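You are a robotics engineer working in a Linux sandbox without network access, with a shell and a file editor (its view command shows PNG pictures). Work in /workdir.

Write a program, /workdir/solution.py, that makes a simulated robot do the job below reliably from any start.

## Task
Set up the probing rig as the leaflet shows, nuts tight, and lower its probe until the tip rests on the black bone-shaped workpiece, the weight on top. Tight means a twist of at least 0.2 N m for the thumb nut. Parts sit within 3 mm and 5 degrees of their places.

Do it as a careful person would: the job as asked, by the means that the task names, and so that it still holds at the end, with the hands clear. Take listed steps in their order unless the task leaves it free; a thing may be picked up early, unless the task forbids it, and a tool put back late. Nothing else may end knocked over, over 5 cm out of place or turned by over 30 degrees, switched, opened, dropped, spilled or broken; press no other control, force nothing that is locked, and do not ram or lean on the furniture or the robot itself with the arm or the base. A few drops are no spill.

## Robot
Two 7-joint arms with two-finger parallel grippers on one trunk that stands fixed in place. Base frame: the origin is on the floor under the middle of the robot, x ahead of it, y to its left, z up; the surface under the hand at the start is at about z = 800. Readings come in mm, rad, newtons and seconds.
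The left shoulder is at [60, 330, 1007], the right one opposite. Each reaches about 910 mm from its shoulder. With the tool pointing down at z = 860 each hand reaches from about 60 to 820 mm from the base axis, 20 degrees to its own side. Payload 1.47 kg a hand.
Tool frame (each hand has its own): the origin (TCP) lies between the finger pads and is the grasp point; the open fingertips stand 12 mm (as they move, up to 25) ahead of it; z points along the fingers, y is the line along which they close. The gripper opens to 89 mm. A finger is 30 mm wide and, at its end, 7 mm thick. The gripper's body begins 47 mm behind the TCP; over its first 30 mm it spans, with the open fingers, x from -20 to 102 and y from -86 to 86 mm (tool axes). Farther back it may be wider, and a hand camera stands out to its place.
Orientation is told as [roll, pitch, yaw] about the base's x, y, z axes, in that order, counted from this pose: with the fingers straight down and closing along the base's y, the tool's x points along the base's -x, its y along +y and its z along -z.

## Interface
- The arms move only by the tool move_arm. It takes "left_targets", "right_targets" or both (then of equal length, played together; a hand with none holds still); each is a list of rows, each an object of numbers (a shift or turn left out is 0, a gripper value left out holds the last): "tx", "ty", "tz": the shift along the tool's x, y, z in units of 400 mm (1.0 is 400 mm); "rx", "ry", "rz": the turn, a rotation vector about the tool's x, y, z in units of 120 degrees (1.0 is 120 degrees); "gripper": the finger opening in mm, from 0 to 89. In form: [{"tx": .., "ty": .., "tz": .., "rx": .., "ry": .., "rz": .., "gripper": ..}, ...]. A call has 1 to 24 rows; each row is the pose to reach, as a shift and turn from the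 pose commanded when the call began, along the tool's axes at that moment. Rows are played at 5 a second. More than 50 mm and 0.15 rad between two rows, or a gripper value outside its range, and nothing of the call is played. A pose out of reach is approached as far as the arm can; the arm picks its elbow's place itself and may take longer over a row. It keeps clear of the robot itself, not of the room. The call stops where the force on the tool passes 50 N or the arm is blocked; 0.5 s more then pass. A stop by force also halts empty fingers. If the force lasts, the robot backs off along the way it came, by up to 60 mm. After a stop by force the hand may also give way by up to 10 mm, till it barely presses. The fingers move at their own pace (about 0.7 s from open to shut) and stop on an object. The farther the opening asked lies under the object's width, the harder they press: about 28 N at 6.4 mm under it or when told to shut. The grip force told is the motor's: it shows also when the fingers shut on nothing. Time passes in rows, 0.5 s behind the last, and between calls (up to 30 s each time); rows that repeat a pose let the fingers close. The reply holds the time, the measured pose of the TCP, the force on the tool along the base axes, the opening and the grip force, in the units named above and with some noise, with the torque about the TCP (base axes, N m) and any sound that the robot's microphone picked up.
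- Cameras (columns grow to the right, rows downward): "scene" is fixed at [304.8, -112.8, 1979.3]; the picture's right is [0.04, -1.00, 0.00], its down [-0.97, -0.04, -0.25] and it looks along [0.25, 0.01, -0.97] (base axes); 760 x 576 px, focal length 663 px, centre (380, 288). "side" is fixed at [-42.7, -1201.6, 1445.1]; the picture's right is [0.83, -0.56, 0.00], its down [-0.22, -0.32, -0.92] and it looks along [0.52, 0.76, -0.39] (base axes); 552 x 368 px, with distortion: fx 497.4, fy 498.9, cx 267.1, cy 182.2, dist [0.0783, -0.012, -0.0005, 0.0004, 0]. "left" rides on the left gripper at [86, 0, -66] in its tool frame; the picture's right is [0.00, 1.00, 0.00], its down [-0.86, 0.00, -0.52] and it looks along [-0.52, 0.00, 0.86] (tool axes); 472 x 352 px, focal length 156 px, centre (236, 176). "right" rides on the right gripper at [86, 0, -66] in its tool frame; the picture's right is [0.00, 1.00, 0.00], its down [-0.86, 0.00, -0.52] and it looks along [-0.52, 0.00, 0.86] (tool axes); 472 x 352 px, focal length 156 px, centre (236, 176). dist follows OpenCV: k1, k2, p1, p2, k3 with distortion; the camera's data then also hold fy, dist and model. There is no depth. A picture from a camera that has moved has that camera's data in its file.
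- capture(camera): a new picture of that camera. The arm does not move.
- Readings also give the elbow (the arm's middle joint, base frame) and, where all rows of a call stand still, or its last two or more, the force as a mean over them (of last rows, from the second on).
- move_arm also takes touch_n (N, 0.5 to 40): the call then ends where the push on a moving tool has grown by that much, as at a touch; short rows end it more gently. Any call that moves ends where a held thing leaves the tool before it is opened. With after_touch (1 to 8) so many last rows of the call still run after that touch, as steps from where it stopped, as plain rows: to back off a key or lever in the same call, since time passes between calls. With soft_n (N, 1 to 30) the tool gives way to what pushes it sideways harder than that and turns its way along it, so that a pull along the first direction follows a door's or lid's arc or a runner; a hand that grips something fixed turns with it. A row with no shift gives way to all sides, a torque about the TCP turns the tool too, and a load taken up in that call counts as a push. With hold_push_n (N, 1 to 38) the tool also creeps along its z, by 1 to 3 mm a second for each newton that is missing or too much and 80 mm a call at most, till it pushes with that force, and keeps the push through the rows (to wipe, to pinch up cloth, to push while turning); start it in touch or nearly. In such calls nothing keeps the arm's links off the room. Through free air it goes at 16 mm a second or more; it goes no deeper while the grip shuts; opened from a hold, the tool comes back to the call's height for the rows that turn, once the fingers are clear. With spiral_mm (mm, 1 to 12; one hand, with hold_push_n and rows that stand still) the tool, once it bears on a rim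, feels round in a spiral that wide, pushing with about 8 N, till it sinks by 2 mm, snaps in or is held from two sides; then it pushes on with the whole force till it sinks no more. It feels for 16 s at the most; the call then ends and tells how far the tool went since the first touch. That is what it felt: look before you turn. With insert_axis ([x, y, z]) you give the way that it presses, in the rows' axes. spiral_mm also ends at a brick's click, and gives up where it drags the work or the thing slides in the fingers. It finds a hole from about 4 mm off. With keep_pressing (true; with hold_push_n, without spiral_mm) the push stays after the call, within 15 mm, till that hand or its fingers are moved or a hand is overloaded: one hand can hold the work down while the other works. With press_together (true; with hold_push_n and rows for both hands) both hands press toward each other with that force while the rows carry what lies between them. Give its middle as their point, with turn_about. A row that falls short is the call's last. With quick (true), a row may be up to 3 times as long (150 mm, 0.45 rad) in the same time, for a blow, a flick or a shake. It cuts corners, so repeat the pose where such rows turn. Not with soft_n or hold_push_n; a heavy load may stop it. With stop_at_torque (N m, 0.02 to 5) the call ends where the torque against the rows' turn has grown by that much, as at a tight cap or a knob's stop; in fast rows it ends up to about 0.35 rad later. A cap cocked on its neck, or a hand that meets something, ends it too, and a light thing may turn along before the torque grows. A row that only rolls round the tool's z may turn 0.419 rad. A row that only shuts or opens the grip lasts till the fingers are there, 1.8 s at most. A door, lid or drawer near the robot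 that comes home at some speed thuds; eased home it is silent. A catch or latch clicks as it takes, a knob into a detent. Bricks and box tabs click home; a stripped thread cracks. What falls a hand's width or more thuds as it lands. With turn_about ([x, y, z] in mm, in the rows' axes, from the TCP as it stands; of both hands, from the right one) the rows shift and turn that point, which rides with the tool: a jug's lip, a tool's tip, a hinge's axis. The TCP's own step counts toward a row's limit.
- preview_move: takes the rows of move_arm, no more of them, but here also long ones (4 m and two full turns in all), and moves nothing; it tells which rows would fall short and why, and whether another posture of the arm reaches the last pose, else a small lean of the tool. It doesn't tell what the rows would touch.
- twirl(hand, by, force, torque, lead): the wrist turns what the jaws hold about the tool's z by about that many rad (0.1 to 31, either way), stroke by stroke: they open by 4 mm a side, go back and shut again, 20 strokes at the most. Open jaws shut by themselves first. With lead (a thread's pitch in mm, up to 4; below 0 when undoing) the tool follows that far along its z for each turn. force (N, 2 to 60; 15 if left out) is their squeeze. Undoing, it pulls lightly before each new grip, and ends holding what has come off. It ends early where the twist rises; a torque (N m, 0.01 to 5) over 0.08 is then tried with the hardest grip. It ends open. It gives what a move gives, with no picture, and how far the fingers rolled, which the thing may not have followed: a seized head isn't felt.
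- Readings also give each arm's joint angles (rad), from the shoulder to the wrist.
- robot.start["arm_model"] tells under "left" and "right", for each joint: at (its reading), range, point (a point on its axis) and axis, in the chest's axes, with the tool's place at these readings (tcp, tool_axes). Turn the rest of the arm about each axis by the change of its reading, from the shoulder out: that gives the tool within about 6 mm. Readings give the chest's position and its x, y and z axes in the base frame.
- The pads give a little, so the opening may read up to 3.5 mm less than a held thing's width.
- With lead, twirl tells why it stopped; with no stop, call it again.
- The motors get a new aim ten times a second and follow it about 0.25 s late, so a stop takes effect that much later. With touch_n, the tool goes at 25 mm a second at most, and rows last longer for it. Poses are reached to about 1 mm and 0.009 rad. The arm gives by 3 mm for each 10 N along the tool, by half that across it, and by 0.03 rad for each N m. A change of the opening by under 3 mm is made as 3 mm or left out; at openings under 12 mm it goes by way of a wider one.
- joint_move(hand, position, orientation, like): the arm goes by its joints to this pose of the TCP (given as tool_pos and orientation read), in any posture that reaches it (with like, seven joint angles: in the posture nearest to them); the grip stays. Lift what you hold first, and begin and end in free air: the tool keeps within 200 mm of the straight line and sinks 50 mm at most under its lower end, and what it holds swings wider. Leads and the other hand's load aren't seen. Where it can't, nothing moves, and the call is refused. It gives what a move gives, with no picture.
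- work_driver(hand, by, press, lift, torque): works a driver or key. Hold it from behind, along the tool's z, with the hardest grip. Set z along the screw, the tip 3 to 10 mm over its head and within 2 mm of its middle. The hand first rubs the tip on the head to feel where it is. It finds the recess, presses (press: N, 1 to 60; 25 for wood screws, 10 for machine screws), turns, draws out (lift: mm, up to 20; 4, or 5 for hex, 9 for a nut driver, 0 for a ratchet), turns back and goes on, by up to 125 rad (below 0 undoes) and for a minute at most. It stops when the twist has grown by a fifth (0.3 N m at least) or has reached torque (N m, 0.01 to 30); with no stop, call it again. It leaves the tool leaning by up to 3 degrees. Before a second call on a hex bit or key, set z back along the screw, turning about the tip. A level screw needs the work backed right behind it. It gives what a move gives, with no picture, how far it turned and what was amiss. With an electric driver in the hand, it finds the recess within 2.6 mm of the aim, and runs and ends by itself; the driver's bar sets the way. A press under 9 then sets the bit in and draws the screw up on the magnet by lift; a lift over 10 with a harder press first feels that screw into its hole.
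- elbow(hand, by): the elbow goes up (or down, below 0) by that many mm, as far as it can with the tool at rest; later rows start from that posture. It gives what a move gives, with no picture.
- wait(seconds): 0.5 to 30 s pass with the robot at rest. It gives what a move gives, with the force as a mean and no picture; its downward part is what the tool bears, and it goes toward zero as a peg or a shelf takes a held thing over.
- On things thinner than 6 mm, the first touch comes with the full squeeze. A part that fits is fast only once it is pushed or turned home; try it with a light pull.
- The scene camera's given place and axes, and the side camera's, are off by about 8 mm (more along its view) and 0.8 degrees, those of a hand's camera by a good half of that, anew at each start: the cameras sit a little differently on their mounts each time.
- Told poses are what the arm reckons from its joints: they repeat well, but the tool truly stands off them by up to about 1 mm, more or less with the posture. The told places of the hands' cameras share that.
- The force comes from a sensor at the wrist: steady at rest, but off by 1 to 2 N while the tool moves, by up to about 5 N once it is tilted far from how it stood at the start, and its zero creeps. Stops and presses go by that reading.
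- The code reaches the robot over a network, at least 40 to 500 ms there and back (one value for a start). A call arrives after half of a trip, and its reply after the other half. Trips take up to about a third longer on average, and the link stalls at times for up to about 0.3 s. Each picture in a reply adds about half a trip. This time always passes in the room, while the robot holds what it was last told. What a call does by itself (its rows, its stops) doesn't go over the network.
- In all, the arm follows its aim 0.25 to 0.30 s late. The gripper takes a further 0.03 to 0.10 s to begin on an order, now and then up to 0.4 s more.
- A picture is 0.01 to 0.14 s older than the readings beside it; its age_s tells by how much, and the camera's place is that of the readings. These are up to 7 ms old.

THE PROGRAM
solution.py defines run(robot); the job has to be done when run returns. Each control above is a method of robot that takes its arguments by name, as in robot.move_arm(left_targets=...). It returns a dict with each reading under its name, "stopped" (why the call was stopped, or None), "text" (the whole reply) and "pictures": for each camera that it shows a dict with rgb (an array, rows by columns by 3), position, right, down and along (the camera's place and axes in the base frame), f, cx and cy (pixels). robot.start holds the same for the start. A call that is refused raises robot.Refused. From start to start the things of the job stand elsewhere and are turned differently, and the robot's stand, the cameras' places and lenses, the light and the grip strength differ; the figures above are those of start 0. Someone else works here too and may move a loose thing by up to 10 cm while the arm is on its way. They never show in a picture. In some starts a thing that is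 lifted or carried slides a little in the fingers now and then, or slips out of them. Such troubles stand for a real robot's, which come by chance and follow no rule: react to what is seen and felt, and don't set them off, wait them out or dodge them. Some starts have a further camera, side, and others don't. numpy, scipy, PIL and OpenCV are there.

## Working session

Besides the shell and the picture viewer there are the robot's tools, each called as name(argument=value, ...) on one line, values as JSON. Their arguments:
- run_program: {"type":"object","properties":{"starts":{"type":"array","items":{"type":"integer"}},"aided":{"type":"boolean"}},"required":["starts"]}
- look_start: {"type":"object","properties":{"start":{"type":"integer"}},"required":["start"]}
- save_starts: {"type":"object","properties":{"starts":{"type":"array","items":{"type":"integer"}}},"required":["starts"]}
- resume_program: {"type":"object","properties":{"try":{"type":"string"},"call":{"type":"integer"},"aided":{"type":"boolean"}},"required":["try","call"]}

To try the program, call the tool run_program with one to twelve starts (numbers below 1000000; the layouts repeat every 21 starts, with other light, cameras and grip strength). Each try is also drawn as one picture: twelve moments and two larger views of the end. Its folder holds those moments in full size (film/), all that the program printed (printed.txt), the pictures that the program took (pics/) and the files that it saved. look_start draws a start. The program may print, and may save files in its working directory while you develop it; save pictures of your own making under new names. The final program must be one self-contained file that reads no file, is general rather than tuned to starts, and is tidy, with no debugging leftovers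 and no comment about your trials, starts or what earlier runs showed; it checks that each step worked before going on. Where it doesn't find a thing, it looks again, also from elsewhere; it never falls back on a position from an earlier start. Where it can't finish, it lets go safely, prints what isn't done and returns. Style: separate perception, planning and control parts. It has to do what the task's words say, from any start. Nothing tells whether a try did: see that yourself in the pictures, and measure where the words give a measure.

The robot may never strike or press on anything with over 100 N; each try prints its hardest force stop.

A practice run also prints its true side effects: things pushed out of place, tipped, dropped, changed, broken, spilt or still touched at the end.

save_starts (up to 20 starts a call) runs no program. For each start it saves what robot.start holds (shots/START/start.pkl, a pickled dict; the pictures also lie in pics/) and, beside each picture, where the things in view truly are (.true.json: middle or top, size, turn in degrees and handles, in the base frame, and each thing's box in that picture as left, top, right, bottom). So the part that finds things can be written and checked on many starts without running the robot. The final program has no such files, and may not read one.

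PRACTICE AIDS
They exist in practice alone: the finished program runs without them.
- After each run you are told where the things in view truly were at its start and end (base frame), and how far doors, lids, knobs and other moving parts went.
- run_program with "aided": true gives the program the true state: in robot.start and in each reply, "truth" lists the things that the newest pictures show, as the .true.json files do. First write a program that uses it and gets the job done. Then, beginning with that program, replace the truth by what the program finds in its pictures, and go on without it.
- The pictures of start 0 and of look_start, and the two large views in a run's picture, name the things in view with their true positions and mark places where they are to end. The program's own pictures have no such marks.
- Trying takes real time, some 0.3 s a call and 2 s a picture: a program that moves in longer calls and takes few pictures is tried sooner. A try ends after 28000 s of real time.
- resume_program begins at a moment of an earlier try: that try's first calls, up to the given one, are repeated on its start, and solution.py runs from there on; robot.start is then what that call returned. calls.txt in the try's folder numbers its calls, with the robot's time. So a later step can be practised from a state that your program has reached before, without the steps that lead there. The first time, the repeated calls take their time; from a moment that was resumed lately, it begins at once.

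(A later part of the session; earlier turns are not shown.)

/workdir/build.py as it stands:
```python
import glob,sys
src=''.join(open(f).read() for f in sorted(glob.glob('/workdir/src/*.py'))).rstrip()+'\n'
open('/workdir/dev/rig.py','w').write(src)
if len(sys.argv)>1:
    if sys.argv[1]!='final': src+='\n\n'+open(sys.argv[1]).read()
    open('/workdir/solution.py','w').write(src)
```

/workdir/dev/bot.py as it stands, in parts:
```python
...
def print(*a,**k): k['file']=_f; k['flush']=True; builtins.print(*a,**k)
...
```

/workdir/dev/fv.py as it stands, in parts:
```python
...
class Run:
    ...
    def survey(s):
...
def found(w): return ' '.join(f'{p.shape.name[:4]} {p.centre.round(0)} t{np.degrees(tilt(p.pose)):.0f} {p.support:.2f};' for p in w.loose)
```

```bash
cd /workdir && diff -r src_old_12 src; cat dev/j1.py; echo ------; cat dev/j2.py; echo -----; cat dev/g8.py; echo ----; cat dev/fv.py
```

```text
diff -r src_old_12/b_shapes.py src/b_shapes.py
142c142,144
<     """Outlines drawn up along z from the origin, with round holes (centre, radius) through them."""
---
>     """Outlines drawn up along z from the origin, with round holes (centre, radius) through them.
> 
>     Its own `radius` reaches from its middle to the nearest edge."""
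145d146
<     cue = DARK
155c156
<         self.tones = np.full(len(self.spots), tone)
---
>         self.cue, self.tones = tone, np.full(len(self.spots), tone)
157a159
>         self.radius = apart(self.edges[True][:, :3], self.anchor).min()
diff -r src_old_12/c_perception.py src/c_perception.py
428c428,432
<     """Parts fitted from these rough poses, each with how well the views bear it out."""
---
>     """Parts fitted from these rough poses, each with how well the views bear it out.
> 
>     The bridge is also tried with each of its holes in the place of the middle one, as they look much alike."""
>     if shape is BRIDGE:
>         poses = [frame @ pose([*centre, 0.0]) for frame in poses for centre, _ in shape.holes]
diff -r src_old_12/d_planning.py src/d_planning.py
206a207,212
> def plumb_reach(arm, tool, joints, height):
>     """The highest pose, up to so far straight over a tool pose, that the arm can go to from there."""
>     ladder = raised(tool, np.linspace(0.0, height, 9))
>     return ladder[np.sum(np.cumprod(np.isfinite(arm.solve(ladder[1:], joints)[1])))]
> 
> 
diff -r src_old_12/e_control.py src/e_control.py
133c133
<         """Travels to a place at least so far over a stance."""
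---
>         """Travels to a place at least so far over a stance, and straight over it if the arm reaches there."""
137a138,140
>         over = plumb_reach(self.arm, stance.tool, stance.joints, self.height_over(stance.tool))
>         if gap(self.aim, over)[0] > 10.0 and over[2, 3] > stance.tool[2, 3] + height - 2.0:
>             self.glide(over)
145,147c148
<         ladder = raised(start, np.linspace(0.0, end[2, 3] - start[2, 3], 9))
<         reached = np.sum(np.cumprod(np.isfinite(self.arm.solve(ladder[1:], self.joints)[1])))
<         for target in (ladder[reached], end):
---
>         for target in (plumb_reach(self.arm, start, self.joints, end[2, 3] - start[2, 3]), end):
from fv import *
from w2 import true_base
END={
211:((560,65),-90,[(508,97),(508,157),(600,25),(600,105),(515,33)],(516,32),(515,-33),[(601,-35),(600,165)],(600,65),(600,64),(601,63)),
212:((575,-72),-19,[(626,-47),(471,-91),(591,-125),(550,-21),(528,-111)],(591,-125),(653,-146),[(682,-67),(493,-1)],(587,-34),(587,-35),(588,-36)),
213:((549,13),7,[(505,47),(464,-50),(587,-28),(584,57),(524,-43)],(587,-28),(652,-20),[(643,66),(445,40)],(544,52),(544,52),(545,51)),
214:((483,132),-9,[(528,166),(443,85),(449,178),(508,83),(384,94)],(508,82),(573,73),[(588,157),(390,187)],(489,172),(489,171),(490,170)),
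215:((536,73),-90,[(576,32),(485,165),(491,41),(577,113),(484,105)],(491,41),(491,-25),[(575,-27),(577,173)],(576,73),(576,73),(576,73)),
216:((652,-30),-85,[(610,-65),(695,-67),(593,57),(598,-2),(689,13)],(610,-65),(615,-131),[(683,73),(700,-126)],(692,-27),(693,-27),(694,-28)),
217:((583,79),177,[(618,129),(677,126),(541,41),(553,125),(621,37)],(554,125),(487,129),[(681,33),(481,45)],(581,39),(581,39),(582,37)),
218:((459,-83),-157,[(438,-136),(511,-105),(468,-23),(412,-53),(524,0)],(413,-53),(351,-79),[(382,-158),(566,-81)],(474,-119),(475,-119),(475,-119)),
219:((638,56),-101,[(588,33),(670,9),(593,97),(604,156),(685,88)],(588,33),(575,-32),[(658,-50),(697,146)],(677,48),(677,48),(677,47)),
220:((578,-23),180,[(671,28),(611,28),(618,-64),(538,-63),(547,22)],(547,22),(481,22),[(678,-63),(478,-62)],(578,-63),(578,-63),(577,-64)),
230:((657,18),-94,[(700,55),(694,-25),(613,114),(608,54),(610,-10)],(611,-10),(605,-76),[(705,115),(689,-85)],(697,15),(698,15),(699,14)),
}
def rep(END):
  for k,(b,yaw,dw,rd_,ball,cols,bush,pr,wt) in END.items():
    T=[dict(name='probing base',centre=b),dict(name='round workpiece',centre=rd_),dict(name='datum ball',centre=ball)]+[dict(name='locating dowel',centre=c) for c in dw]+[dict(name='bridge column',centre=c) for c in cols]
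    B=true_base(T,pose([*b,818],about('z',np.radians(yaw))))
    g=apply(B,[0,40,0.])[:2]
    print(k,'bush %.1f probe %.1f weight %.1f'%tuple(np.linalg.norm(np.array(p)-g) for p in (bush,pr,wt)), 'dowels',max(min(np.linalg.norm(apply(inverse(B),[*c,818])[:2]-p) for p in DOWEL_PLACES) for c in dw).round(1))
if __name__=='__main__': rep(END)
------
from j1 import rep
END={
221:((459,12),-21,[(473,-42),(355,-4),(436,63),(511,35),(411,-26)],(473,-42),(535,-65),[(567,14),(380,85)],(473,49),(474,49),(475,49)),
222:((501,10),-169,[(581,79),(469,-36),(548,-21),(461,48),(522,68)],(461,48),(396,35),[(411,-48),(607,-9)],(509,-28),(510,-28),(511,-28)),
223:((577,23),2,[(536,61),(611,-21),(616,64),(547,-31),(488,-33)],(611,-22),(677,-19),[(476,60),(676,67)],(576,63),(577,63),(578,63)),
224:((646,57),-98,[(680,12),(607,155),(599,95),(597,31),(691,91)],(598,32),(588,-34),[(699,151),(672,-47)],(686,52),(686,51),(687,50)),
225:((560,5),-176,[(588,59),(603,-32),(648,64),(523,-38),(525,47)],(525,47),(459,42),[(464,-42),(663,-27)],(564,-35),(564,-36),(565,-36)),
226:((652,-30),-86,[(609,-66),(688,13),(593,57),(598,-3),(695,-67)],(610,-66),(615,-131),[(684,73),(700,-126)],(691,-27),(691,-28),(691,-29)),
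227:((571,6),-83,[(516,31),(531,-31),(606,51),(616,-29),(509,91)],(531,-32),(539,-96),[(624,-89),(599,110)],(611,12),(612,12),(613,12)),
228:((535,-26),-92,[(489,-56),(576,13),(573,-67),(484,8),(486,68)],(489,-56),(486,-122),[(571,-127),(579,73)],(575,-27),(575,-28),(575,-29)),
229:((512,68),100,[(569,45),(551,107),(479,22),(466,101),(579,-14)],(552,106),(540,172),[(490,-37),(456,160)],(473,62),(474,61),(475,61)),
231:((553,-60),178,[(646,-11),(592,-102),(512,-99),(586,-9),(523,-14)],(523,-15),(457,-12),[(651,-103),(452,-97)],(552,-100),(552,-101),(553,-101)),
251:((657,16),-95,[(700,52),(693,-27),(614,112),(608,52),(610,-12)],(610,-12),(604,-77),[(706,112),(688,-87)],(697,13),(698,13),(698,13)),
}
rep(END)
-----
from fv import *
R=Run(sys.argv[1]); ims=[]
for n in map(int,sys.argv[2:]):
    c=[c for k,c in R.P if k==n][0]
    im=cv2.resize(cv2.imread(f'{R.d}/pics/{n:03d}_{c}.png'),(472,352)); cv2.putText(im,str(n),(5,20),0,.7,(0,255,0),2); ims.append(im)
sheet(ims,3,'a.png')
----
"""Rebuilds views and a world from the pictures of a run of the final build."""
from dv import *
import json
class Run:
    def __init__(s,run):
        s.d=rd(run); s.P=sorted((int(os.path.basename(f).split('_')[0]),f.split('_')[-1][:-5]) for f in glob.glob(s.d+'/pics/*.json'))
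        s.T={int(l.split()[0]):float(l.split()[1]) for l in open(s.d+'/calls.txt')}
        s.seat={}; s.mount=pose([86,0,-66],rotation_from_axes([[0,1,0],unit(np.array([-.857,0,-.515])),unit(np.array([-.515,0,.857]))]))
    def pic(s,n,cam):
        p=json.load(open(f'{s.d}/pics/{n:03d}_{cam}.json')); p['rgb']=cv2.imread(f'{s.d}/pics/{n:03d}_{cam}.png')[...,::-1].copy(); return p
    def view(s,n,opening=88.8):
        cam=[c for k,c in s.P if k==n][0]; p=s.pic(n,cam); told=told_camera(p)
        v=View(p,told) if cam=='scene' else View(p,told,s.seat.get(cam,np.eye(4)),told@inverse(s.mount),opening)
        v.rgb=p['rgb']; v.n=n; return v
    def views(s,a,b,opening=88.8): return [s.view(n,opening) for n,c in s.P if a<=n<=b and c!='scene']
    def survey(s):
        job=Job.__new__(Job); job.sweeps=0; seq=[(n,c) for n,c in s.P if n>0]
        job.first_scene=s.view(seq.pop(0)[0]); job.world=World(job.first_scene)
        class H:
            def __init__(h,name): h.name=name
            def look_from(h,terrain,target,vantages):
                out=[]
                for _ in vantages:
                    if seq[0][1]==h.name:
                        v=s.view(seq[0][0]); v.correct(h.seat); px,dp=v.project(target)
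                        if np.abs(px-v.centre-[0,-30]).max()<22: out.append(v); seq.pop(0)
                return out
        job.hands=[H('left'),H('right')]; job.take_turn=lambda h:h
        for side,h in enumerate(job.hands):
            job.survey_side(side,job.find_base(h)); s.seat[h.name]=h.seat
        job.world.unexplored=[]; job.first_things=job.world.snapshot(); s.next=seq[0]; s.job=job
        return job.world
def found(w): return ' '.join(f'{p.shape.name[:4]} {p.centre.round(0)} t{np.degrees(tilt(p.pose)):.0f} {p.support:.2f};' for p in w.loose)
```

```bash
cd /workdir && python3 build.py && cd dev && cat > k1.py <<'X'
from fv import *
import time
for r in sys.argv[1:]:
    t=time.process_time()
    w=Run(r).survey()
    print(r,'%.0fs'%(time.process_time()-t),found(w),flush=True)
X
ls ../runs | tail -30; (timeout 500 python3 k1.py 049_start221 049_start223 049_start230 > k1a.txt 2>&1 & timeout 500 python3 k1.py 049_start251 049_start225 049_start228 > k1b.txt 2>&1; wait); cat k1a.txt k1b.txt
```

```text
043_start209
043_start210
044_start209
046_start209
047_start209
048_start211
048_start212
048_start213
048_start214
048_start215
048_start216
048_start217
048_start218
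048_start219
048_start220
048_start230
049_start221
049_start222
049_start223
049_start224
049_start225
049_start226
049_start227
049_start228
049_start229
049_start231
049_start251
050_start230
051_start230
052_start230
049_start221 90s bone [604. 380. 819.] t0 0.72; bowe [586. 199. 819.] t0 0.72; roun [568. 277. 819.] t0 0.75; datu [636. 282. 834.] t0 0.53; dowe [443. 215. 821.] t0 0.70; dowe [458. 466. 821.] t0 0.67; dowe [462. 335. 827.] t0 0.66; dowe [539. 383. 827.] t0 0.65; dowe [662. 189. 827.] t0 0.63; prob [ 427. -339.  821.] t90 0.62; brid [ 640. -269.  822.] t0 0.74; weig [ 476. -215.  813.] t0 0.73; guid [ 524. -318.  819.] t0 0.69; thum [ 558. -163.  814.] t0 0.66; thum [ 578. -293.  814.] t0 0.57; colu [ 654. -436.  836.] t0 0.66; colu [ 586. -253.  842.] t0 0.62;
049_start223 177s bone [731. 379. 819.] t0 0.62; bowe [729. 235. 819.] t0 0.59; roun [661. 417. 819.] t0 0.69; datu [660. 308. 834.] t0 0.50; dowe [543. 321. 821.] t0 0.65; dowe [543. 167. 821.] t0 0.61; dowe [777. 365. 821.] t0 0.55; dowe [619. 252. 827.] t0 0.53; dowe [586. 232. 827.] t0 0.42; prob [ 661. -215.  921.] t0 0.68; thum [ 558. -168.  814.] t0 0.66; colu [ 635. -164.  842.] t0 0.60; colu [ 673. -187.  817.] t90 0.38; brid [787.  76. 820.] t47 0.42;
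Traceback (most recent call last):
  File "/workdir/dev/k1.py", line 5, in <module>
    w=Run(r).survey()
      ~~~^^^
  File "/workdir/dev/fv.py", line 6, in __init__
    s.d=rd(run); s.P=sorted((int(os.path.basename(f).split('_')[0]),f.split('_')[-1][:-5]) for f in glob.glob(s.d+'/pics/*.json'))
        ~~^^^^^
  File "/workdir/dev/dv.py", line 11, in rd
    def rd(run): return sorted(glob.glob(f'/workdir/runs/{run}*'))[0]
                        ~~~~~~~~~~~~~~~~~~~~~~~~~~~~~~~~~~~~~~~~~~^^^
IndexError: list index out of range
049_start251 173s bone [730. 378. 819.] t0 0.70; bowe [738. 223. 819.] t0 0.71; roun [657. 400. 819.] t0 0.76; datu [549. 280. 828.] t0 0.55; dowe [541. 186. 821.] t0 0.72; dowe [632. 188. 827.] t0 0.66; dowe [564. 324. 827.] t0 0.65; dowe [681. 307. 827.] t0 0.63; dowe [619. 476. 806.] t90 0.47; prob [ 660. -217.  921.] t0 0.60; brid [ 770. -372.  815.] t35 0.57; weig [ 546. -379.  812.] t12 0.63; guid [ 648. -277.  819.] t0 0.59; thum [ 720. -160.  814.] t0 0.57; thum [ 570. -213.  814.] t0 0.53; colu [ 699. -308.  842.] t0 0.63; colu [ 612. -414.  842.] t0 0.56;
049_start225 103s bone [759. 441. 819.] t0 0.72; bowe [727. 235. 819.] t0 0.68; roun [641. 269. 819.] t0 0.70; datu [641. 382. 834.] t0 0.51; dowe [593. 341. 827.] t0 0.57; dowe [668. 180. 827.] t0 0.55; dowe [574. 431. 827.] t0 0.55; dowe [589. 392. 827.] t0 0.50; dowe [635. 332. 827.] t0 0.50; prob [ 682. -169.  827.] t90 0.54; brid [ 736. -286.  821.] t0 0.73; weig [ 558. -231.  813.] t0 0.75; guid [ 533. -323.  813.] t59 0.58; thum [ 631. -440.  808.] t0 0.69; thum [ 565. -137.  808.] t0 0.65; colu [ 689. -261.  842.] t0 0.69; colu [ 634. -266.  842.] t0 0.61;
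049_start228 99s bone [631. 327. 819.] t0 0.70; bowe [628. 183. 819.] t0 0.71; roun [542. 324. 819.] t0 0.73; datu [548. 389. 834.] t0 0.58; dowe [465. 363. 827.] t0 0.62; dowe [554. 251. 827.] t0 0.62; dowe [471. 239. 827.] t0 0.61; dowe [494. 345. 827.] t0 0.61; dowe [605. 417. 821.] t0 0.60; prob [ 469. -188.  827.] t90 0.49; brid [ 633. -332.  822.] t0 0.68; weig [ 526. -477.  812.] t12 0.66; guid [ 623. -164.  814.] t90 0.55; thum [ 513. -375.  814.] t0 0.63; thum [ 548. -315.  814.] t0 0.54; colu [ 498. -295.  842.] t0 0.61; colu [ 587. -378.  842.] t0 0.54;
```

```bash
cd /workdir && cat src/e_control.py
```

```text
# ======================================================================================================================
# Control
# ======================================================================================================================

ROLL_RANGE, NUT_OPENING = 2.6, 38.0
SIDEWAYS_GIVE = 0.15


class Hand:
    """One arm with its gripper and camera; `load` is the part that it holds, told in the tool's frame."""

    def __init__(self, robot, name):
        self.robot, self.name, self.reply = robot, name, robot.start
        self.arm = Arm(robot.start, name)
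        self.aim = self.tool
        self.mount = inverse(self.tool) @ told_camera(robot.start["pictures"][name])
        self.seat = np.eye(4)
        self.load, self.load_width = None, 0.0

    def read(self, quantity):
        return np.array(self.reply[f"{self.name}_{quantity}"], float)

    @property
    def tool(self):
        return pose(self.read("tool_pos"), rotation_from_reading(self.read("orientation")))

    @property
    def joints(self):
        return self.read("joint angles")

    @property
    def rolled(self):
        """How far the wrist has turned the tool about its z from the middle of its range."""
        return self.arm.roll_sense * self.joints[6]

    @property
    def opening(self):
        return float(self.read("width"))

    @property
    def load_skin(self):
        return swept_skin(self.load, self.opening) if self.load else ()

    def height_over(self, frame):
        return self.tool[2, 3] - frame[2, 3]

    def call(self, control, aim, **arguments):
        """Makes a call, keeping track of the commanded pose and the load; tells why it stopped early, if it did."""
        self.reply = getattr(self.robot, control)(**arguments)
        stopped = self.reply["stopped"]
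        distance, angle = gap(aim, self.tool)
        self.aim = self.tool if stopped or distance > 2.5 or angle > 0.025 else aim
        if self.load and (self.opening < self.load_width - 5.0 or "left the tool" in str(stopped)):
            load, self.load = self.load, None
            self.wait(1.5)
            if self.opening > 3.0:
                self.load, self.load_width = load, self.opening
            raise Setback(f"the {load.shape.name} slipped", apply(self.tool, load.centre))
        return stopped

    def play(self, poses, opening=None, **options):
        rows = []
        for step in inverse(self.aim) @ np.array(poses):
            values = np.r_[step[:3, 3] / 400.0, turn_vector(step[:3, :3]) / np.radians(120.0)]
            rows.append(dict(zip(("tx", "ty", "tz", "rx", "ry", "rz"), values.tolist())))
            if opening is not None:
                rows[-1]["gripper"] = float(np.clip(opening, 0.0, 89.0))
        return self.call("move_arm", poses[-1], **{f"{self.name}_targets": rows}, **options)

    def wait(self, seconds=0.5):
        self.call("wait", self.aim, seconds=seconds)

    def grip(self, opening):
        self.play([self.aim] * 2, opening)

    def line(self, target, step=25.0, **options):
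        """Moves straight to a pose, in rows of about `step` mm."""
        distance, angle = gap(self.aim, target)
        count = int(np.clip(np.ceil(max(distance / step, angle / 0.1)), 1, 24))
        return self.play(between(self.aim, target, np.arange(1, count + 1) / count), **options)

    def feel(self, target, force=4.0, step=2.0):
        """Moves straight to a pose until something resists; tells whether something did."""
        count = int(gap(self.aim, target)[0] // (24 * step)) + 1
        legs = between(self.aim, target, np.arange(1, count + 1) / count)
        return any(self.line(leg, step, touch_n=force) for leg in legs)

    def glide(self, target, force=8.0):
        """Moves straight to a pose through what should be free air."""
        if self.feel(target, force, 5.0):
            raise Setback("the hand met something on its way")

    def roll(self, angle, shift=np.zeros(3), step=0.3, **options):
        """Turns about the tool's own axis, with a small shift on the way."""
        count = int(max(abs(angle) / step, np.linalg.norm(shift) / 2.0)) + 1
        shares = np.arange(1, count + 1) / count
        turned = self.aim @ pose(np.zeros(3), about("z", shares * angle))
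        return self.play(shifted(turned, np.outer(shares, shift)), **options)

    def swing(self, joints, tool=None):
        """Goes by the joints to a posture, in legs so short that the arm seeks no way of its own."""
        tool = self.arm.forward(joints[None])[0][0] if tool is None else tool
        change = np.abs(joints - self.joints).max()
        if change < 2.0 and self.arm.bulge(self.joints, joints) < 70.0:
            try:
                if self.call("joint_move", tool, hand=self.name, position=tool[:3, 3].tolist(),
                             orientation=reading_from_rotation(tool[:3, :3]).tolist(), like=joints.tolist()):
                    raise Setback("the arm was stopped on its way", self.tool[:3, 3])
                return
            except self.robot.Refused:
                if change < 0.4:
                    raise
        self.swing((self.joints + joints) / 2)
        if np.abs(joints - self.joints).max() > 0.9 * change:
            raise Setback("the arm did not take the posture that it was to")
        self.swing(joints, tool)

    def try_travel(self, terrain, tool, joints):
        """Goes through free air to a pose in the given posture; tells whether there was a way."""
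        for roundabout in (False, True):
            route = plan_route(self.arm, terrain, self.joints, joints, self.opening, self.load_skin, roundabout)
            with contextlib.suppress(self.robot.Refused):
                for posture in route or ():
                    self.swing(posture, tool if posture is joints else None)
                return route is not None
        return False

    def travel(self, terrain, tool, joints):
        if not self.try_travel(terrain, tool, joints):
            raise Setback("there is no clear way for the arm")

    def hover(self, terrain, stance, height):
        """Travels to a place at least so far over a stance, and straight over it if the arm reaches there."""
        perch = plan_perch(self.arm, terrain, stance.tool, stance.joints, height, self.opening, self.load_skin)
        if perch is None:
            raise Setback("there is no room for the hand over the place")
        self.travel(terrain, *perch)
        over = plumb_reach(self.arm, stance.tool, stance.joints, self.height_over(stance.tool))
        if gap(self.aim, over)[0] > 10.0 and over[2, 3] > stance.tool[2, 3] + height - 2.0:
            self.glide(over)

    def rise(self, terrain, height=0.0):
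        """Goes up by at least `height` and until the arm is free to travel, straight for as long as it can."""
        start = self.aim
        perch = plan_perch(self.arm, terrain, start, self.joints, height, self.opening, self.load_skin)
        wanting = 12.0 - travel_room(terrain, start, self.opening, self.load_skin)
        end = perch[0] if perch else raised(start, np.clip(wanting, height, 160.0))
        for target in (plumb_reach(self.arm, start, self.joints, end[2, 3] - start[2, 3]), end):
            if gap(self.aim, target)[0] > 3.0:
                self.glide(target, 12.0)

    def park(self, terrain):
        if gap(self.tool, self.arm.rest)[0] > 20.0:
            self.travel(terrain, self.arm.rest, self.arm.solve(self.arm.rest[None])[0][0])

    def look(self):
        self.wait()
        picture = self.robot.capture(camera=self.name)["pictures"][self.name]
        return View(picture, self.tool @ self.mount, self.seat, self.tool, self.opening)

    def look_from(self, terrain, target, vantages):
        """Views of a point from each (turn from straight ahead, distance, lean) that the arm can get to."""
        views = []
        for turned, distance, lean in vantages:
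            facing = np.arctan2(*(target - self.arm.shoulder)[1::-1]) + turned
            vantage = plan_view(self.arm, terrain, target, facing, distance, lean, self.opening, self.load_skin)
            if vantage is not None and self.try_travel(terrain, *vantage):
                views.append(self.look())
        return views

    def lift_to_clear(self, tool, top):
        """How far over this pose the tool has to be for the fingers to pass over the height `top`."""
        return max(0.0, top + 6.0 - apply(tool, hand_skin(round(self.opening))[0])[:, 2].min())

    def take(self, load, width):
        """Shuts the fingers on a part that is this wide between them; tells whether they hold it."""
        self.grip(0.0)
        if width - 5.0 < self.opening < width + 3.0:
            self.load, self.load_width = load, self.opening
        return self.load is not None

    def loosen(self):
        """Opens fingers that are shut on anything but a load."""
        if not self.load and (self.read("grasp_force") > 4.0 or self.opening < 3.0):
            self.grip(self.opening + 2.5 + RELEASE_GAP)

    def let_go(self, room=RELEASE_GAP):
        """Opens the fingers and takes them up past the part that they held."""
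        top = apply(self.tool, self.load.skin)[:, 2].max()
        self.load = None
        self.grip(self.opening + 2.5 + room)
        self.glide(raised(self.aim, self.lift_to_clear(self.tool, top)))

    def set_down(self):
        """Lowers the load onto whatever is under it, and lets it go."""
        lowest = apply(self.tool, self.load.skin)[:, 2].min()
        self.feel(raised(self.aim, min(-3.0, TABLE_LEVEL - lowest - 10.0)), 2.5, 1.5)
        self.let_go()

    def lay_out(self, terrain, stance):
        """Brings a dangling load down in an arc until it is all but level over the place of a stance."""
        arc = laying_arc(stance.tool, self.load)
        self.hover(terrain, Stance(stance.part, arc[0], stance.joints), 20.0)
        for tool in arc:
            self.glide(tool)

    def slide_home(self, target, stroke):
        """Lowers the load until it bottoms, feeling round for the opening where it lands on a rim."""
        for _ in range(3):
            self.feel(raised(self.aim, target[2, 3] - 3.5 - self.aim[2, 3]))
            before = self.height_over(target)
            if before < 2.5:
                return
            self.play([self.aim] * 2, hold_push_n=10.0, spiral_mm=4.0, insert_axis=(target[:3, :3].T @ -UP).tolist())
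            self.line(raised(self.aim, 4.0))
            self.aim = self.tool
            self.feel(raised(self.aim, -6.0))
            if before - self.height_over(target) < 1.5:
                break
        if self.height_over(target) > min(stroke - 3.0, 10.0):
            raise Setback(f"the {self.load.shape.name} did not go home")

    def dab(self, target, stroke):
        """Lowers the load towards a pose; tells whether it went into its opening, and lifts it off the rim if not."""
        self.feel(raised(target, stroke + 4.0))
        if self.feel(raised(target, min(stroke - 6.0, 12.0)), 3.0) and self.height_over(target) > stroke - 10.0:
            self.line(raised(self.aim, 4.0))
            return False
        return True

    def dab_home(self, targets, stroke):
        """Lowers the load gently until it bottoms, at the first of the targets where it finds its opening."""
        target = next((target for target in targets if self.dab(target, stroke)), None)
        if target is None:
            raise Setback(f"the {self.load.shape.name} did not find its opening")
        for force in (1.5, 3.0, 5.0):
            if self.height_over(target) > 2.5:
                self.feel(raised(target, -9.0), force, 0.9)
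        if self.height_over(target) > 12.5:
            raise Setback(f"the {self.load.shape.name} did not go home")

    def stir(self, correction):
        """Moves the part between the fingers by `correction` and leads it round that place in a shrinking spiral.

        This works the foot of the rod that the part sits on to the middle of the rod's guide."""
        opening = self.opening
        self.grip(0.0)
        middle = raised(correction @ self.aim, 0.4)
        self.line(middle, 2.0)
        radii = np.interp(np.arange(96), [0, 12, 84, 95], [4.2, 3.2, 0.9, 0.0])
        spiral = at_height(np.tile(circle(1.0, count=12), (8, 1)) * radii[:, None], 0.0)
        for turns in np.split(spiral, 4):
            self.play(shifted(middle, turns))
        self.grip(opening)

    def true_up(self, lift, axis, correction):
        """Draws the part between the fingers up along `axis`, moves it by `correction` and sets it down again."""
        opening, start = self.opening, self.aim
        self.grip(0.0)
        self.feel(shifted(start, lift * axis), 8.0)
        self.line(raised(correction @ start, lift), 2.0)
        self.feel(raised(self.aim, -lift - 4.0), 1.0, 0.8)
        self.grip(self.opening + 4.0)
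        self.grip(opening)

    def nudge(self, tool, shift):
        """Presses the shut fingertips on what they should meet at a pose, and draws it along as far as it comes easily.

        Tells whether they met anything."""
        if not self.feel(raised(tool, -9.0), 3.0, 1.5):
            return False
        self.line(raised(self.aim, -2.5))
        if self.feel(shifted(self.aim, shift), 10.0, 3.0):
            self.line(shifted(self.aim, -2.0 * unit(shift)))
        return True

    def drag(self, pull):
        """Pulls something heavy along the table, as far as it comes without force, and eases off again."""
        start, way, length = self.tool[:3, 3], unit(pull), np.linalg.norm(pull)
        for _ in range(int(length / 6.0) + 6):
            left = length - (self.tool[:3, 3] - start) @ way
            if left < 1.5 or abs(self.read("contact_force") @ way) > 40.0:
                break
            self.line(shifted(self.aim, min(left, 6.0) * way), 2.0)
        self.line(shifted(self.aim, -22.0 * way), 6.0)
        self.aim = self.tool

    def screw(self, angle):
        """Turns a gripped nut along its thread; tells whether it came to a stop."""
        return self.roll(angle, -angle / (2 * np.pi) * THREAD_PITCH * UP, stop_at_torque=0.12)

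    def run_down(self, seat, thread):
        """Turns the nut between the open fingers down to its seat, stroke by stroke, till the tool is at `seat`."""
        sink = ROLL_RANGE / np.pi * THREAD_PITCH
        for _ in range(int(thread / sink) + 3):
            self.roll(-ROLL_RANGE - self.rolled, seat + sink * UP - self.aim[:3, 3], 0.38)
            self.grip(0.0)
            if abs(self.opening - 2 * NUT.radius) > 5.0:
                raise Setback("the fingers did not close on the nut")
            stopped = self.screw(2 * ROLL_RANGE)
            self.grip(NUT_OPENING)
            if stopped:
                return

    def wring(self, top):
        """Presses the shut fingertips on a nut's top and turns, which gives more twist than their grip on its rim does.

        `top` is the tool's place when they touch the seated nut. Gives the twist that the nut bore."""
        self.roll(-self.rolled, step=0.38)
        self.glide(pose(top + 10.0 * UP, self.aim[:3, :3]))
        self.wait()
        idle_force, idle_torque = self.read("contact_force"), self.read("wrist_torque")
        self.feel(raised(self.aim, -17.0))
        if not -5.0 < self.tool[2, 3] - top[2] < 3.0:
            raise Setback("the nut is not on its seat")
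        self.play([self.aim] * 10, hold_push_n=38.0)
        twist = 0.0
        for _ in range(5):
            pushed = (self.read("contact_force") - idle_force) * [1.0, 1.0, 0.0]
            self.roll(0.12, SIDEWAYS_GIVE * pushed, 0.07, hold_push_n=38.0)
            twist = max(twist, (idle_torque - self.read("wrist_torque")) @ self.tool[:3, 2])
        for _ in range(5):
            if self.tool[2, 3] < top[2] + 8.0:
                self.line(raised(self.aim, 15.0), 5.0)
        return twist
```

```bash
cd /workdir && cat src/f_job.py
```

```text
# ======================================================================================================================
# The job
# ======================================================================================================================

# Vantages are (turn from straight ahead, distance, lean); sights and areas are told for the bench's left side.
BASE_VANTAGES = [(0.0, 260.0, 0.3), (-2.2, 190.0, 0.0), (-1.2, 190.0, 0.5), (0.0, 190.0, 0.0), (1.2, 190.0, 0.5),
                 (2.2, 190.0, 0.0)]
WIDE_VANTAGES = [(-2.0, 190.0, 0.1), (-0.8, 190.0, 0.4), (0.0, 220.0, 0.0), (0.8, 190.0, 0.4), (2.0, 190.0, 0.1)]
CLOSE_VANTAGES = [(-1.3, 135.0, 0.25), (0.0, 135.0, 0.1), (1.3, 135.0, 0.25)]
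SIDE_VANTAGES = [(-1.0, 160.0, 1.2), (0.0, 160.0, 1.2), (1.0, 160.0, 1.2)]
GAUGING_VANTAGES = [(-1.3, 160.0, 1.2), (-0.5, 160.0, 1.2), (0.5, 160.0, 1.2), (1.3, 160.0, 1.2)]
SWEEP_VANTAGES = [(1.0, 0.1), (-1.0, 0.1), (0.3, 0.45), (-1.8, 0.3)]
TRAY_SIGHTS = [(-110, 190), (-10, 190), (85, 190), (85, 330), (-10, 330), (-110, 330),
               (-110, 470), (-10, 470), (85, 470)]
OUTER_SIGHTS = [(40, 560), (-130, 580), (-270, 500), (-270, 340), (-270, 180), (-270, 30),
                (-130, 30), (10, 30), (140, 60)]
TRAY_AREA, WHOLE_AREA = ((-200.0, 150.0), (60.0, 600.0)), ((-402.0, 200.0), (-40.0, 692.0))
MOST_SETBACKS, MOST_ACTIONS, MOST_DRAGS = 15, 70, 3

# How far the bare probe may lean and the weight may stand off its place, by the number of times that they were righted.
LEAN_LIMITS = ([0, 3, 6], np.radians([3.0, 3.6, 4.5]))
OFFSET_LIMITS = ([0, 9, 16, 22, 26], [2.1, 2.3, 2.6, 3.0, 7.0])
LADEN_LEAN, FALLEN_LEAN = np.radians(7.5), np.radians(11.0)


class Job:
    """Carries out the leaflet's steps, one hand at a time."""

    def __init__(self, robot):
        self.robot = robot
        self.troubles = (Setback, robot.Refused)
        self.hands = [Hand(robot, "left"), Hand(robot, "right")]
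        self.hand = self.hands[0]
        self.world = self.planner = self.move = self.stance = self.base_home = self.first_scene = None
        self.tightened, self.first_things, self.allowance = [], [], np.zeros(3)
        self.drags = self.truings = self.stirrings = self.sweeps = 0

    def take_turn(self, hand):
        """Gets the other hand out of the way."""
        for other in self.hands:
            if other is not hand:
                other.park(self.world.terrain())
        self.hand = hand
        return hand

    def by_turn(self):
        """Both hands, the one that is at work first."""
        return sorted(self.hands, key=lambda hand: hand is not self.hand)

    # Looking

    def take_bearings(self):
        """Finds the bench, the base, the true seats of the hands' cameras, the trays and the parts."""
        for overview in self.overviews():
            try:
                self.world = World(overview)
                for side, hand in enumerate(self.hands):
                    self.survey_side(side, self.find_base(self.take_turn(hand)))
            except self.troubles as trouble:
                print(f"Looking again: {trouble}")
                continue
            self.world.unexplored, self.first_things = [], self.world.snapshot()
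            self.planner = Planner(self.world, [hand.arm for hand in self.hands])
            self.base_home = self.world.base[:3, 3]
            return
        raise Setback("the bench and the base were not made out")

    def overviews(self):
        """Views of the whole bench: from the scene camera, then from each hand held high."""
        unknown = Terrain(TABLE_LEVEL + 170.0, [])
        self.first_scene = self.overview(unknown)
        yield self.first_scene
        for looker in (*self.hands, None):
            yield self.overview(unknown, looker)

    def overview(self, terrain, looker=None):
        for hand in self.by_turn():
            hand.park(terrain)
        if looker:
            looker.look_from(terrain, np.array([560.0, 0.0, TABLE_LEVEL]), [(0.0, 430.0, 0.3)])
        camera = looker.name if looker else "scene"
        picture = self.robot.capture(camera=camera)["pictures"][camera]
        return View(picture, told_camera(picture))

    def find_base(self, hand):
        """Looks at the base from all round, which also shows how the hand's camera sits."""
        world = self.world
        hand.seat = np.eye(4)
        views = hand.look_from(world.terrain(), world.base[:3, 3], BASE_VANTAGES)
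        if len(views) < 3:
            raise Setback("the base is out of reach")
        first = find_print(views[0], world.base, 35.0, np.radians([-3.0, 0.0, 3.0, 177.0, 180.0, 183.0]))
        guess = pose([*first.pose[:2, 3], world.base[2, 3]], about("z", heading(first.pose)))
        fits = [first] + [find_print(view, guess, 25.0, np.zeros(1)) for view in views[1:]]
        sightings = [(view, found) for view, found in zip(views, fits) if found.support > 0.3]
        if len(sightings) < 3:
            raise Setback("the base's pattern was not made out")
        world.base, hand.seat = calibrate(sightings, guess)
        for view in views:
            view.correct(hand.seat)
        return views

    def look_over(self, side, sights):
        hand, terrain, views = self.take_turn(self.hands[side]), self.world.terrain(), []
        for k, (x, y) in enumerate(sights):
            target = apply(self.world.bench, [x, (1 - 2 * side) * y, 10.0])
            turned, lean = SWEEP_VANTAGES[self.sweeps % len(SWEEP_VANTAGES)]
            views += hand.look_from(terrain, target, [(turned if k % 2 else -turned, 180.0, lean)])
        return views

    def survey_side(self, side, views):
        """Finds one tray and the parts that belong on it, looking further afield for any that are not near it."""
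        world = self.world
        views = views + self.look_over(side, TRAY_SIGHTS)
        world.trays[side] = find_plate(TRAY, views, world.bench @ pose([*TRAY_PLACES[side], 0.0]), 70.0, 0.15).pose
        if side == 0:
            world.bench = find_plate(BOARD, views, world.bench, 45.0, 0.05).pose
        else:
            world.missed.append(world.probe_in_tube())
        for sights, area in (([], TRAY_AREA), (OUTER_SIGHTS, WHOLE_AREA)):
            if any(world.lacking(shape) for shape in TRAY_PARTS[side]):
                views += self.look_over(side, sights)
                for shape in TRAY_PARTS[side]:
                    world.search(shape, views, world.table_points(side, area))
        world.clear_missed(STEPS[0], views)

    def look_round(self, spot, vantages):
        """Views of a spot by the nearer hand, and by the other if those are too few."""
        views = []
        for hand in sorted(self.hands, key=lambda hand: apart(hand.arm.shoulder, spot) - 60.0 * (hand is self.hand)):
            if len(views) < 3:
                views += self.take_turn(hand).look_from(self.world.terrain(), spot, vantages)
        if not views:
            raise Setback("a place cannot be looked at")
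        return views

    def gauge_lean(self, views):
        """Finds how the swaying parts stand; if all then seems done, both hands take a second look from all round."""
        world = self.world
        world.follow_swaying(views)
        if not self.due():
            spot = apply(world.base, GUIDE_CENTRE)
            for hand in self.by_turn():
                views = views + self.take_turn(hand).look_from(world.terrain(), spot, GAUGING_VANTAGES)
            world.follow_base(views)
            world.follow_swaying(views)

    def examine(self, step, part):
        """Finds a doubtful part anew in close views."""
        part.examined = True
        views = self.look_round(part.centre, CLOSE_VANTAGES)
        self.world.miss(part)
        self.world.review(step, views, part.centre, 35.0)
        if not any(apart(other.centre, part.centre) < 45.0 for other in self.world.at_hand(part.shape)):
            self.world.decoys.append(part)

    def seek(self, step):
        """Looks for a step's part wherever the scene camera shows something new, and then all over the table."""
        world = self.world
        with world.unsure_of(step):
            self.hand.rise(world.terrain())
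            scene = self.overview(world.terrain())
        spots = [spot for spot in changed_places(self.first_scene, scene, self.first_things + world.snapshot())
                 if world.on_table(spot, -30.0)
                 and min(apart(spot, hand.arm.shoulder) for hand in self.hands) < FARTHEST_REACH]
        for spot in spots[:4]:
            if not world.at_hand(step.shape):
                with contextlib.suppress(Setback):
                    self.recover(step, spot)
        if step not in world.mounted and not world.at_hand(step.shape):
            self.sweep(step)

    def sweep(self, step):
        """Searches the whole table for a step's part, at last also taking faint signs and parts that lie on others."""
        world = self.world
        self.sweeps += 1
        with world.unsure_of(step):
            self.hand.rise(world.terrain())
            sides = [self.look_over(side, TRAY_SIGHTS + OUTER_SIGHTS) for side in range(2)]
        for (least, on_top), (side, views) in itertools.product(
                [(World.SURE, False), (World.LIKELY, False), (World.LIKELY, True), (0.26, False)], enumerate(sides)):
            if not world.at_hand(step.shape):
                world.search(step.shape, views, world.table_points(side, WHOLE_AREA), least, on_top)
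        world.clear_missed(step, sides[0] + sides[1])
        if not world.at_hand(step.shape):
            world.decoys = [decoy for decoy in world.decoys if decoy.shape is not step.shape]
            raise Setback(f"the {step.shape.name} was not found", world.goal(step)[:3, 3])

    # Handling

    def draw_base_near(self, step):
        """Drags the base a little way by a stud whose nut could not be turned where it stands; tells whether it did."""
        world = self.world
        if self.drags >= MOST_DRAGS or not any(mate in STUDS for mate in step.mates):
            return False
        if (way := self.planner.drawing_near(LONGEST_DRAG - apart(world.base[:3, 3], self.base_home))) is None:
            return False
        self.drags += 1
        number, stance, pull = way
        hand = self.take_turn(self.hands[number])
        hand.grip(WIDE_OPEN)
        over = hand.lift_to_clear(stance.tool, world.base[2, 3] + STUD_HEIGHT)
        hand.hover(world.terrain(), stance, over)
        hand.glide(raised(stance.tool, over))
        hand.glide(stance.tool)
        hand.drag(pull)
        world.base = shifted(world.base, (hand.tool[:3, 3] - stance.tool[:3, 3]) * [1.0, 1.0, 0.0])
        hand.glide(raised(hand.aim, over))
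        self.recover(step, world.base[:3, 3])
        return True

    def nudge(self, step, part):
        """Draws a part that cannot be grasped where it lies towards more room, and looks where it has got to."""
        world = self.world
        number, self.stance, shift = self.planner.nudging(part)
        hand, tool = self.take_turn(self.hands[number]), self.stance.tool
        hand.grip(0.0)
        hand.hover(world.terrain(), self.stance, 30.0)
        hand.glide(raised(tool, 12.0))
        met = hand.nudge(tool, shift)
        moved = (hand.tool[:3, 3] - tool[:3, 3]) * [1.0, 1.0, 0.0]
        part.pose = shifted(part.pose, moved)
        world.miss(part, decoy=not met)
        hand.glide(raised(hand.aim, 20.0), 20.0)
        if not met:
            raise Setback(f"the fingers did not meet the {part.shape.name}", part.centre)
        self.recover(step, part.centre - moved / 2)

    def pick(self, hand, part, move):
        """Takes a part if two looks on the way down show that it is where it was; tells whether it did."""
        world, self.move, self.stance, planned = self.world, move, move.pick, part.centre
        relative, way_out = inverse(part.pose) @ move.pick.tool, part.pose[:3, 2] if part.engaged else UP
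        hand.grip(move.width + PICK_GAP)
        over = hand.lift_to_clear(move.pick.tool, part.skin[:, 2].max())
        hand.hover(world.terrain(), move.pick, over + 35.0)
        views = []
        for _ in range(2):
            views.append(hand.look())
            neighbours = [other for other in world.loose if not other.examined and other is not part]
            for missing in world.gone(neighbours, views) if world.follow_part(part, views) else [part]:
                world.miss(missing)
                raise Setback(f"the {missing.shape.name} is not where it was", missing.centre)
            if apart(part.centre, planned) > 6.0:
                hand.rise(world.terrain())
                return False
            hand.glide(shifted(part.pose @ relative, over * way_out))
        tool = part.pose @ relative
        if hand.feel(tool):
            hand.line(raised(hand.aim, 0.7))
        short = inverse(hand.tool) @ tool
        load = Part(part.shape, shifted(move.hold, short[:3, 3] * [1.0, 0.0, 1.0]), dangling=move.dangling)
        if short[2, 3] > 5.0 or not hand.take(load, move.width):
            world.miss(part, decoy=hand.opening < 3.0)
            raise Setback(f"the fingers did not get hold of the {part.shape.name}", part.centre)
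        world.loose.remove(part)
        if part.engaged:
            hand.feel(shifted(hand.aim, part.engaged * way_out), 8.0)
        hand.rise(world.terrain(), max(20.0, move.source.depth + 8.0))
        return True

    def carry(self, hand, move):
        """Brings the load over its target and checks how it sits in the fingers; gives the views taken on the way."""
        self.stance = move.place
        hand.hover(self.world.terrain(), move.place, move.target.depth + 45.0)
        views = [hand.look()]
        hand.glide(raised(move.place.tool, move.target.depth + 20.0))
        views.append(hand.look())
        hand.load.pose = self.world.follow_load(hand.load, views, move.pick.tool[2, :3])
        return views

    def put_down(self, hand, move):
        world, shape = self.world, hand.load.shape
        if move.dangling:
            self.stance = move.place
            hand.lay_out(world.terrain(), move.place)
        else:
            self.carry(hand, move)
        tool = move.placing(move.target.frame, hand.load.pose)
        hand.glide(raised(tool, move.target.depth + 12.0))
        hand.feel(raised(tool, -8.0), 2.5, 1.5)
        frame = settled(shape, hand.tool @ hand.load.pose, world.ground())
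        world.loose.append(Part(shape, frame, examined=move.target.gap < TIPPING_GAP))
        hand.let_go(move.target.gap)
        hand.rise(world.terrain(), 20.0)

    def mount(self, hand, move, step):
        """Sets the load in its place, and looks whether it stays there."""
        world = self.world
        views = self.carry(hand, move)
        if not world.follow_base(views, hand.load):
            raise Setback("the base is not where it was", world.base[:3, 3])
        world.follow_mates(step, views, hand.load)
        tool = move.placing(world.goal(step), hand.load.pose)
        hand.glide(raised(tool, step.stroke + 12.0))
        if step.sways:
            hand.dab_home(dab_targets(tool, hand.load), step.stroke)
        else:
            hand.slide_home(raised(tool, step.thread), step.stroke - step.thread)
        if step.thread and move.source.grasps.axial[move.grasp]:
            hand.screw(max(0.0, ROLL_RANGE - hand.rolled))
        placed = Part(step.shape, raised(world.goal(step), step.thread))
        world.missed.append(placed)
        hand.let_go()
        views = [hand.look()]
        hand.rise(world.terrain(), 35.0)
        views.append(hand.look())
        if step.sways:
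            views += self.look_round(apply(world.base, GUIDE_CENTRE), SIDE_VANTAGES)
        world.follow_base(views)
        found = world.find_on_place(step, views)
        if found.support < World.PRESENT or not world.in_place(step, found.pose):
            raise Setback(f"the {step.shape.name} is not seen in its place", world.goal(step)[:3, 3])
        world.missed.remove(placed)
        world.mounted[step] = inverse(world.base) @ found.pose
        self.gauge_lean(views)

    def true_up(self, step):
        """Sets the probe upright in its guide, after taking off what lies on it."""
        world = self.world
        for later in [other for other in world.mounted if step in other.mates]:
            frame = world.base @ world.mounted.pop(later)
            world.loose.append(Part(later.shape, frame, examined=True, engaged=later.stroke))
        if in_the_way := world.in_the_way(step):
            self.shift(step, in_the_way[0], self.planner.clearing(in_the_way[0]), False)
            return
        self.truings += 1
        leaning = world.base @ world.mounted[step]
        fallen = tilt(leaning) > FALLEN_LEAN
        with self.hand_round(step, fallen) as correction:
            self.hand.true_up(6.0 + 12.0 * (tilt(leaning) > 0.12), leaning[:3, 2] if fallen else UP, correction)

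    def centre(self, step):
        """Brings the weight nearer to the guide's axis, aiming beside it to allow for how it came to rest before."""
        self.stirrings += 1
        with self.hand_round(step) as correction:
            self.hand.stir(shifted(correction, self.allowance))
        offset = self.world.offset(step)
        excess = np.clip(np.linalg.norm(offset) - 2.0, 0.0, 2.0)
        self.allowance = 0.85 * self.allowance - 0.45 * excess * unit(offset)

    @contextlib.contextmanager
    def hand_round(self, step, slanting=False):
        """Has an open hand round a swaying part, giving the motion that would right it; then looks how it leans.

        The hand stands as for the upright part, which the pads then square, unless it is to be `slanting` with it."""
        world = self.world
        move = self.planner.on_the_spot(step, slanting)
        hand, self.stance = self.take_turn(self.hands[move.arm]), move.place
        hand.grip(move.width + SWAYING_GAP)
        over = hand.lift_to_clear(move.place.tool, world.goal(step)[2, 3] + step.shape.height)
        hand.hover(world.terrain(), move.place, over)
        world.follow_base([hand.look()])
        leaning, upright = world.base @ world.mounted[step], world.upright(step)
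        tool = move.placing(leaning if slanting else upright, move.hold)
        hand.glide(raised(tool, over))
        hand.glide(tool)
        yield righting(step.shape, leaning, upright, np.zeros(3) if slanting else tool[:3, 1])
        hand.glide(raised(hand.aim, over))
        hand.rise(world.terrain())
        views = self.look_round(apply(world.base, GUIDE_CENTRE), SIDE_VANTAGES)
        world.follow_base(views)
        self.gauge_lean(views)

    def tighten(self, step):
        """Screws a nut down to its seat and makes it tight."""
        world = self.world
        move = self.planner.on_the_spot(step)
        hand, self.stance = self.take_turn(self.hands[move.arm]), move.place
        hand.grip(NUT_OPENING)
        hand.hover(world.terrain(), move.place, 45.0)
        if not world.follow_base([hand.look()]):
            raise Setback("the base is not where it was", world.base[:3, 3])
        tool = move.placing(world.goal(step), move.hold)
        hand.glide(raised(tool, 25.0))
        hand.glide(tool)
        hand.run_down(tool[:3, 3], step.thread)
        hand.glide(raised(hand.aim, 30.0))
        hand.grip(0.0)
        top = apply(world.goal(step), NUT.height * UP) - finger_reach(0.0) * tool[:3, 2]
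        twist = 0.0
        for _ in range(3):
            if twist < 1.3 * TIGHT:
                twist = max(twist, hand.wring(top))
        if twist < 1.1 * TIGHT:
            raise Setback(f"the nut bore only {twist:.2f} N m")
        world.mounted[step] = pose(step.place)
        self.tightened.append(step)
        hand.rise(world.terrain(), 20.0)

    # Getting on

    def finished(self, step):
        if not self.world or step not in self.world.mounted:
            return False
        if step.shape is PROBE and not any(step in other.mates for other in self.world.mounted):
            return tilt(self.world.mounted[step]) < np.interp(self.truings, *LEAN_LIMITS)
        if step.shape is PROBE:
            return tilt(self.world.mounted[step]) < LADEN_LEAN
        if step.shape is WEIGHT:
            return np.linalg.norm(self.world.offset(step)) < np.interp(self.stirrings, *OFFSET_LIMITS)
        return not step.thread or step in self.tightened

    def lack(self, step):
        """What an unfinished step still needs, in words."""
        if not self.world or step not in self.world.mounted:
            return f"placing a {step.shape.name}"
        return f"tightening a {step.shape.name}" if step.thread else f"setting the {step.shape.name} upright"

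    def due(self):
        return next((step for step in STEPS if not self.finished(step)), None)

    def shift(self, step, part, move, direct):
        """Takes a part directly to a step's place or to a rest or, where there is no move for it, nudges it."""
        try:
            if move is None:
                self.nudge(step, part)
            elif self.pick(self.take_turn(self.hands[move.arm]), part, move):
                if direct:
                    self.mount(self.hand, move, step)
                else:
                    self.put_down(self.hand, move)
        except Setback as setback:
            at_fault = setback.spot is None or apart(setback.spot, part.centre) < 1.0
            if at_fault and part in self.world.loose and part.support < World.SURE:
                self.world.miss(part, decoy=True)
            raise

    def advance(self, step):
        """Does the next thing that the step needs."""
        world, self.stance = self.world, None
        if step in world.mounted and step.thread:
            self.tighten(step)
        elif step in world.mounted and step.shape is PROBE:
            self.true_up(step)
        elif step in world.mounted:
            self.centre(step)
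        elif world.doubtful():
            self.examine(step, min(world.doubtful(), key=lambda part: apart(part.centre, self.hand.tool[:3, 3])))
        elif not world.at_hand(step.shape):
            self.seek(step)
        elif not self.draw_base_near(step):
            self.shift(step, *self.planner.next_move(step))

    def unload(self):
        """Sets aside what the hand holds or, if that fails, sets it down where it is."""
        hand = self.hand
        try:
            hand.loosen()
            if hand.load:
                depth = -self.world.terrain().headroom(apply(hand.tool, hand.load.skin), 9.0)
                hand.rise(self.world.terrain(), depth + 10.0)
                self.put_down(hand, self.planner.cut_short(self.move))
        except self.troubles:
            if hand.load:
                hand.set_down()

    def recover(self, step, spot):
        """Frees the hand, and finds anew what lies round the spot where something went wrong."""
        world = self.world
        spot = np.r_[spot[:2], world.ground().height(spot) + 15.0]
        self.unload()
        with world.unsure_of(step, spot):
            self.hand.rise(world.terrain())
            views = self.look_round(spot, WIDE_VANTAGES)
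        world.review(step, views, spot, 150.0)

    def do(self, step):
        """Works at a step for as long as it is due, starting afresh after each setback."""
        setbacks, spot = 0, None
        for _ in range(MOST_ACTIONS):
            try:
                if spot is not None:
                    self.recover(step, spot)
                    spot = None
                if step is not self.due():
                    return
                self.advance(step)
            except self.troubles as trouble:
                setbacks += 1
                if setbacks > MOST_SETBACKS:
                    raise
                print(f"Trying again: {trouble}")
                if self.stance:
                    self.planner.shunned.append(self.stance.tool)
                if spot is None:
                    spot = getattr(trouble, "spot", None)
                    spot = self.hand.tool[:3, 3] if spot is None else spot
        raise Setback(f"the {step.shape.name} did not get to its place")

    def retire(self):
        """Lets go of anything that is still held, and takes the hands clear."""
        try:
            self.unload()
            self.hand.rise(self.world.terrain())
            for hand in self.by_turn():
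                hand.park(self.world.terrain())
        except self.troubles as trouble:
            print(f"The hands may not be clear: {trouble}")


def run(robot):
    job = Job(robot)
    try:
        job.take_bearings()
        for _ in range(len(STEPS) + 8):
            if step := job.due():
                job.do(step)
    except job.troubles as trouble:
        print(f"Giving up: {trouble}")
    if job.world:
        job.retire()
    left = [job.lack(step) for step in STEPS if not job.finished(step)]
    print("Not done: " + ", ".join(left) if left else "The rig is set up.")
```

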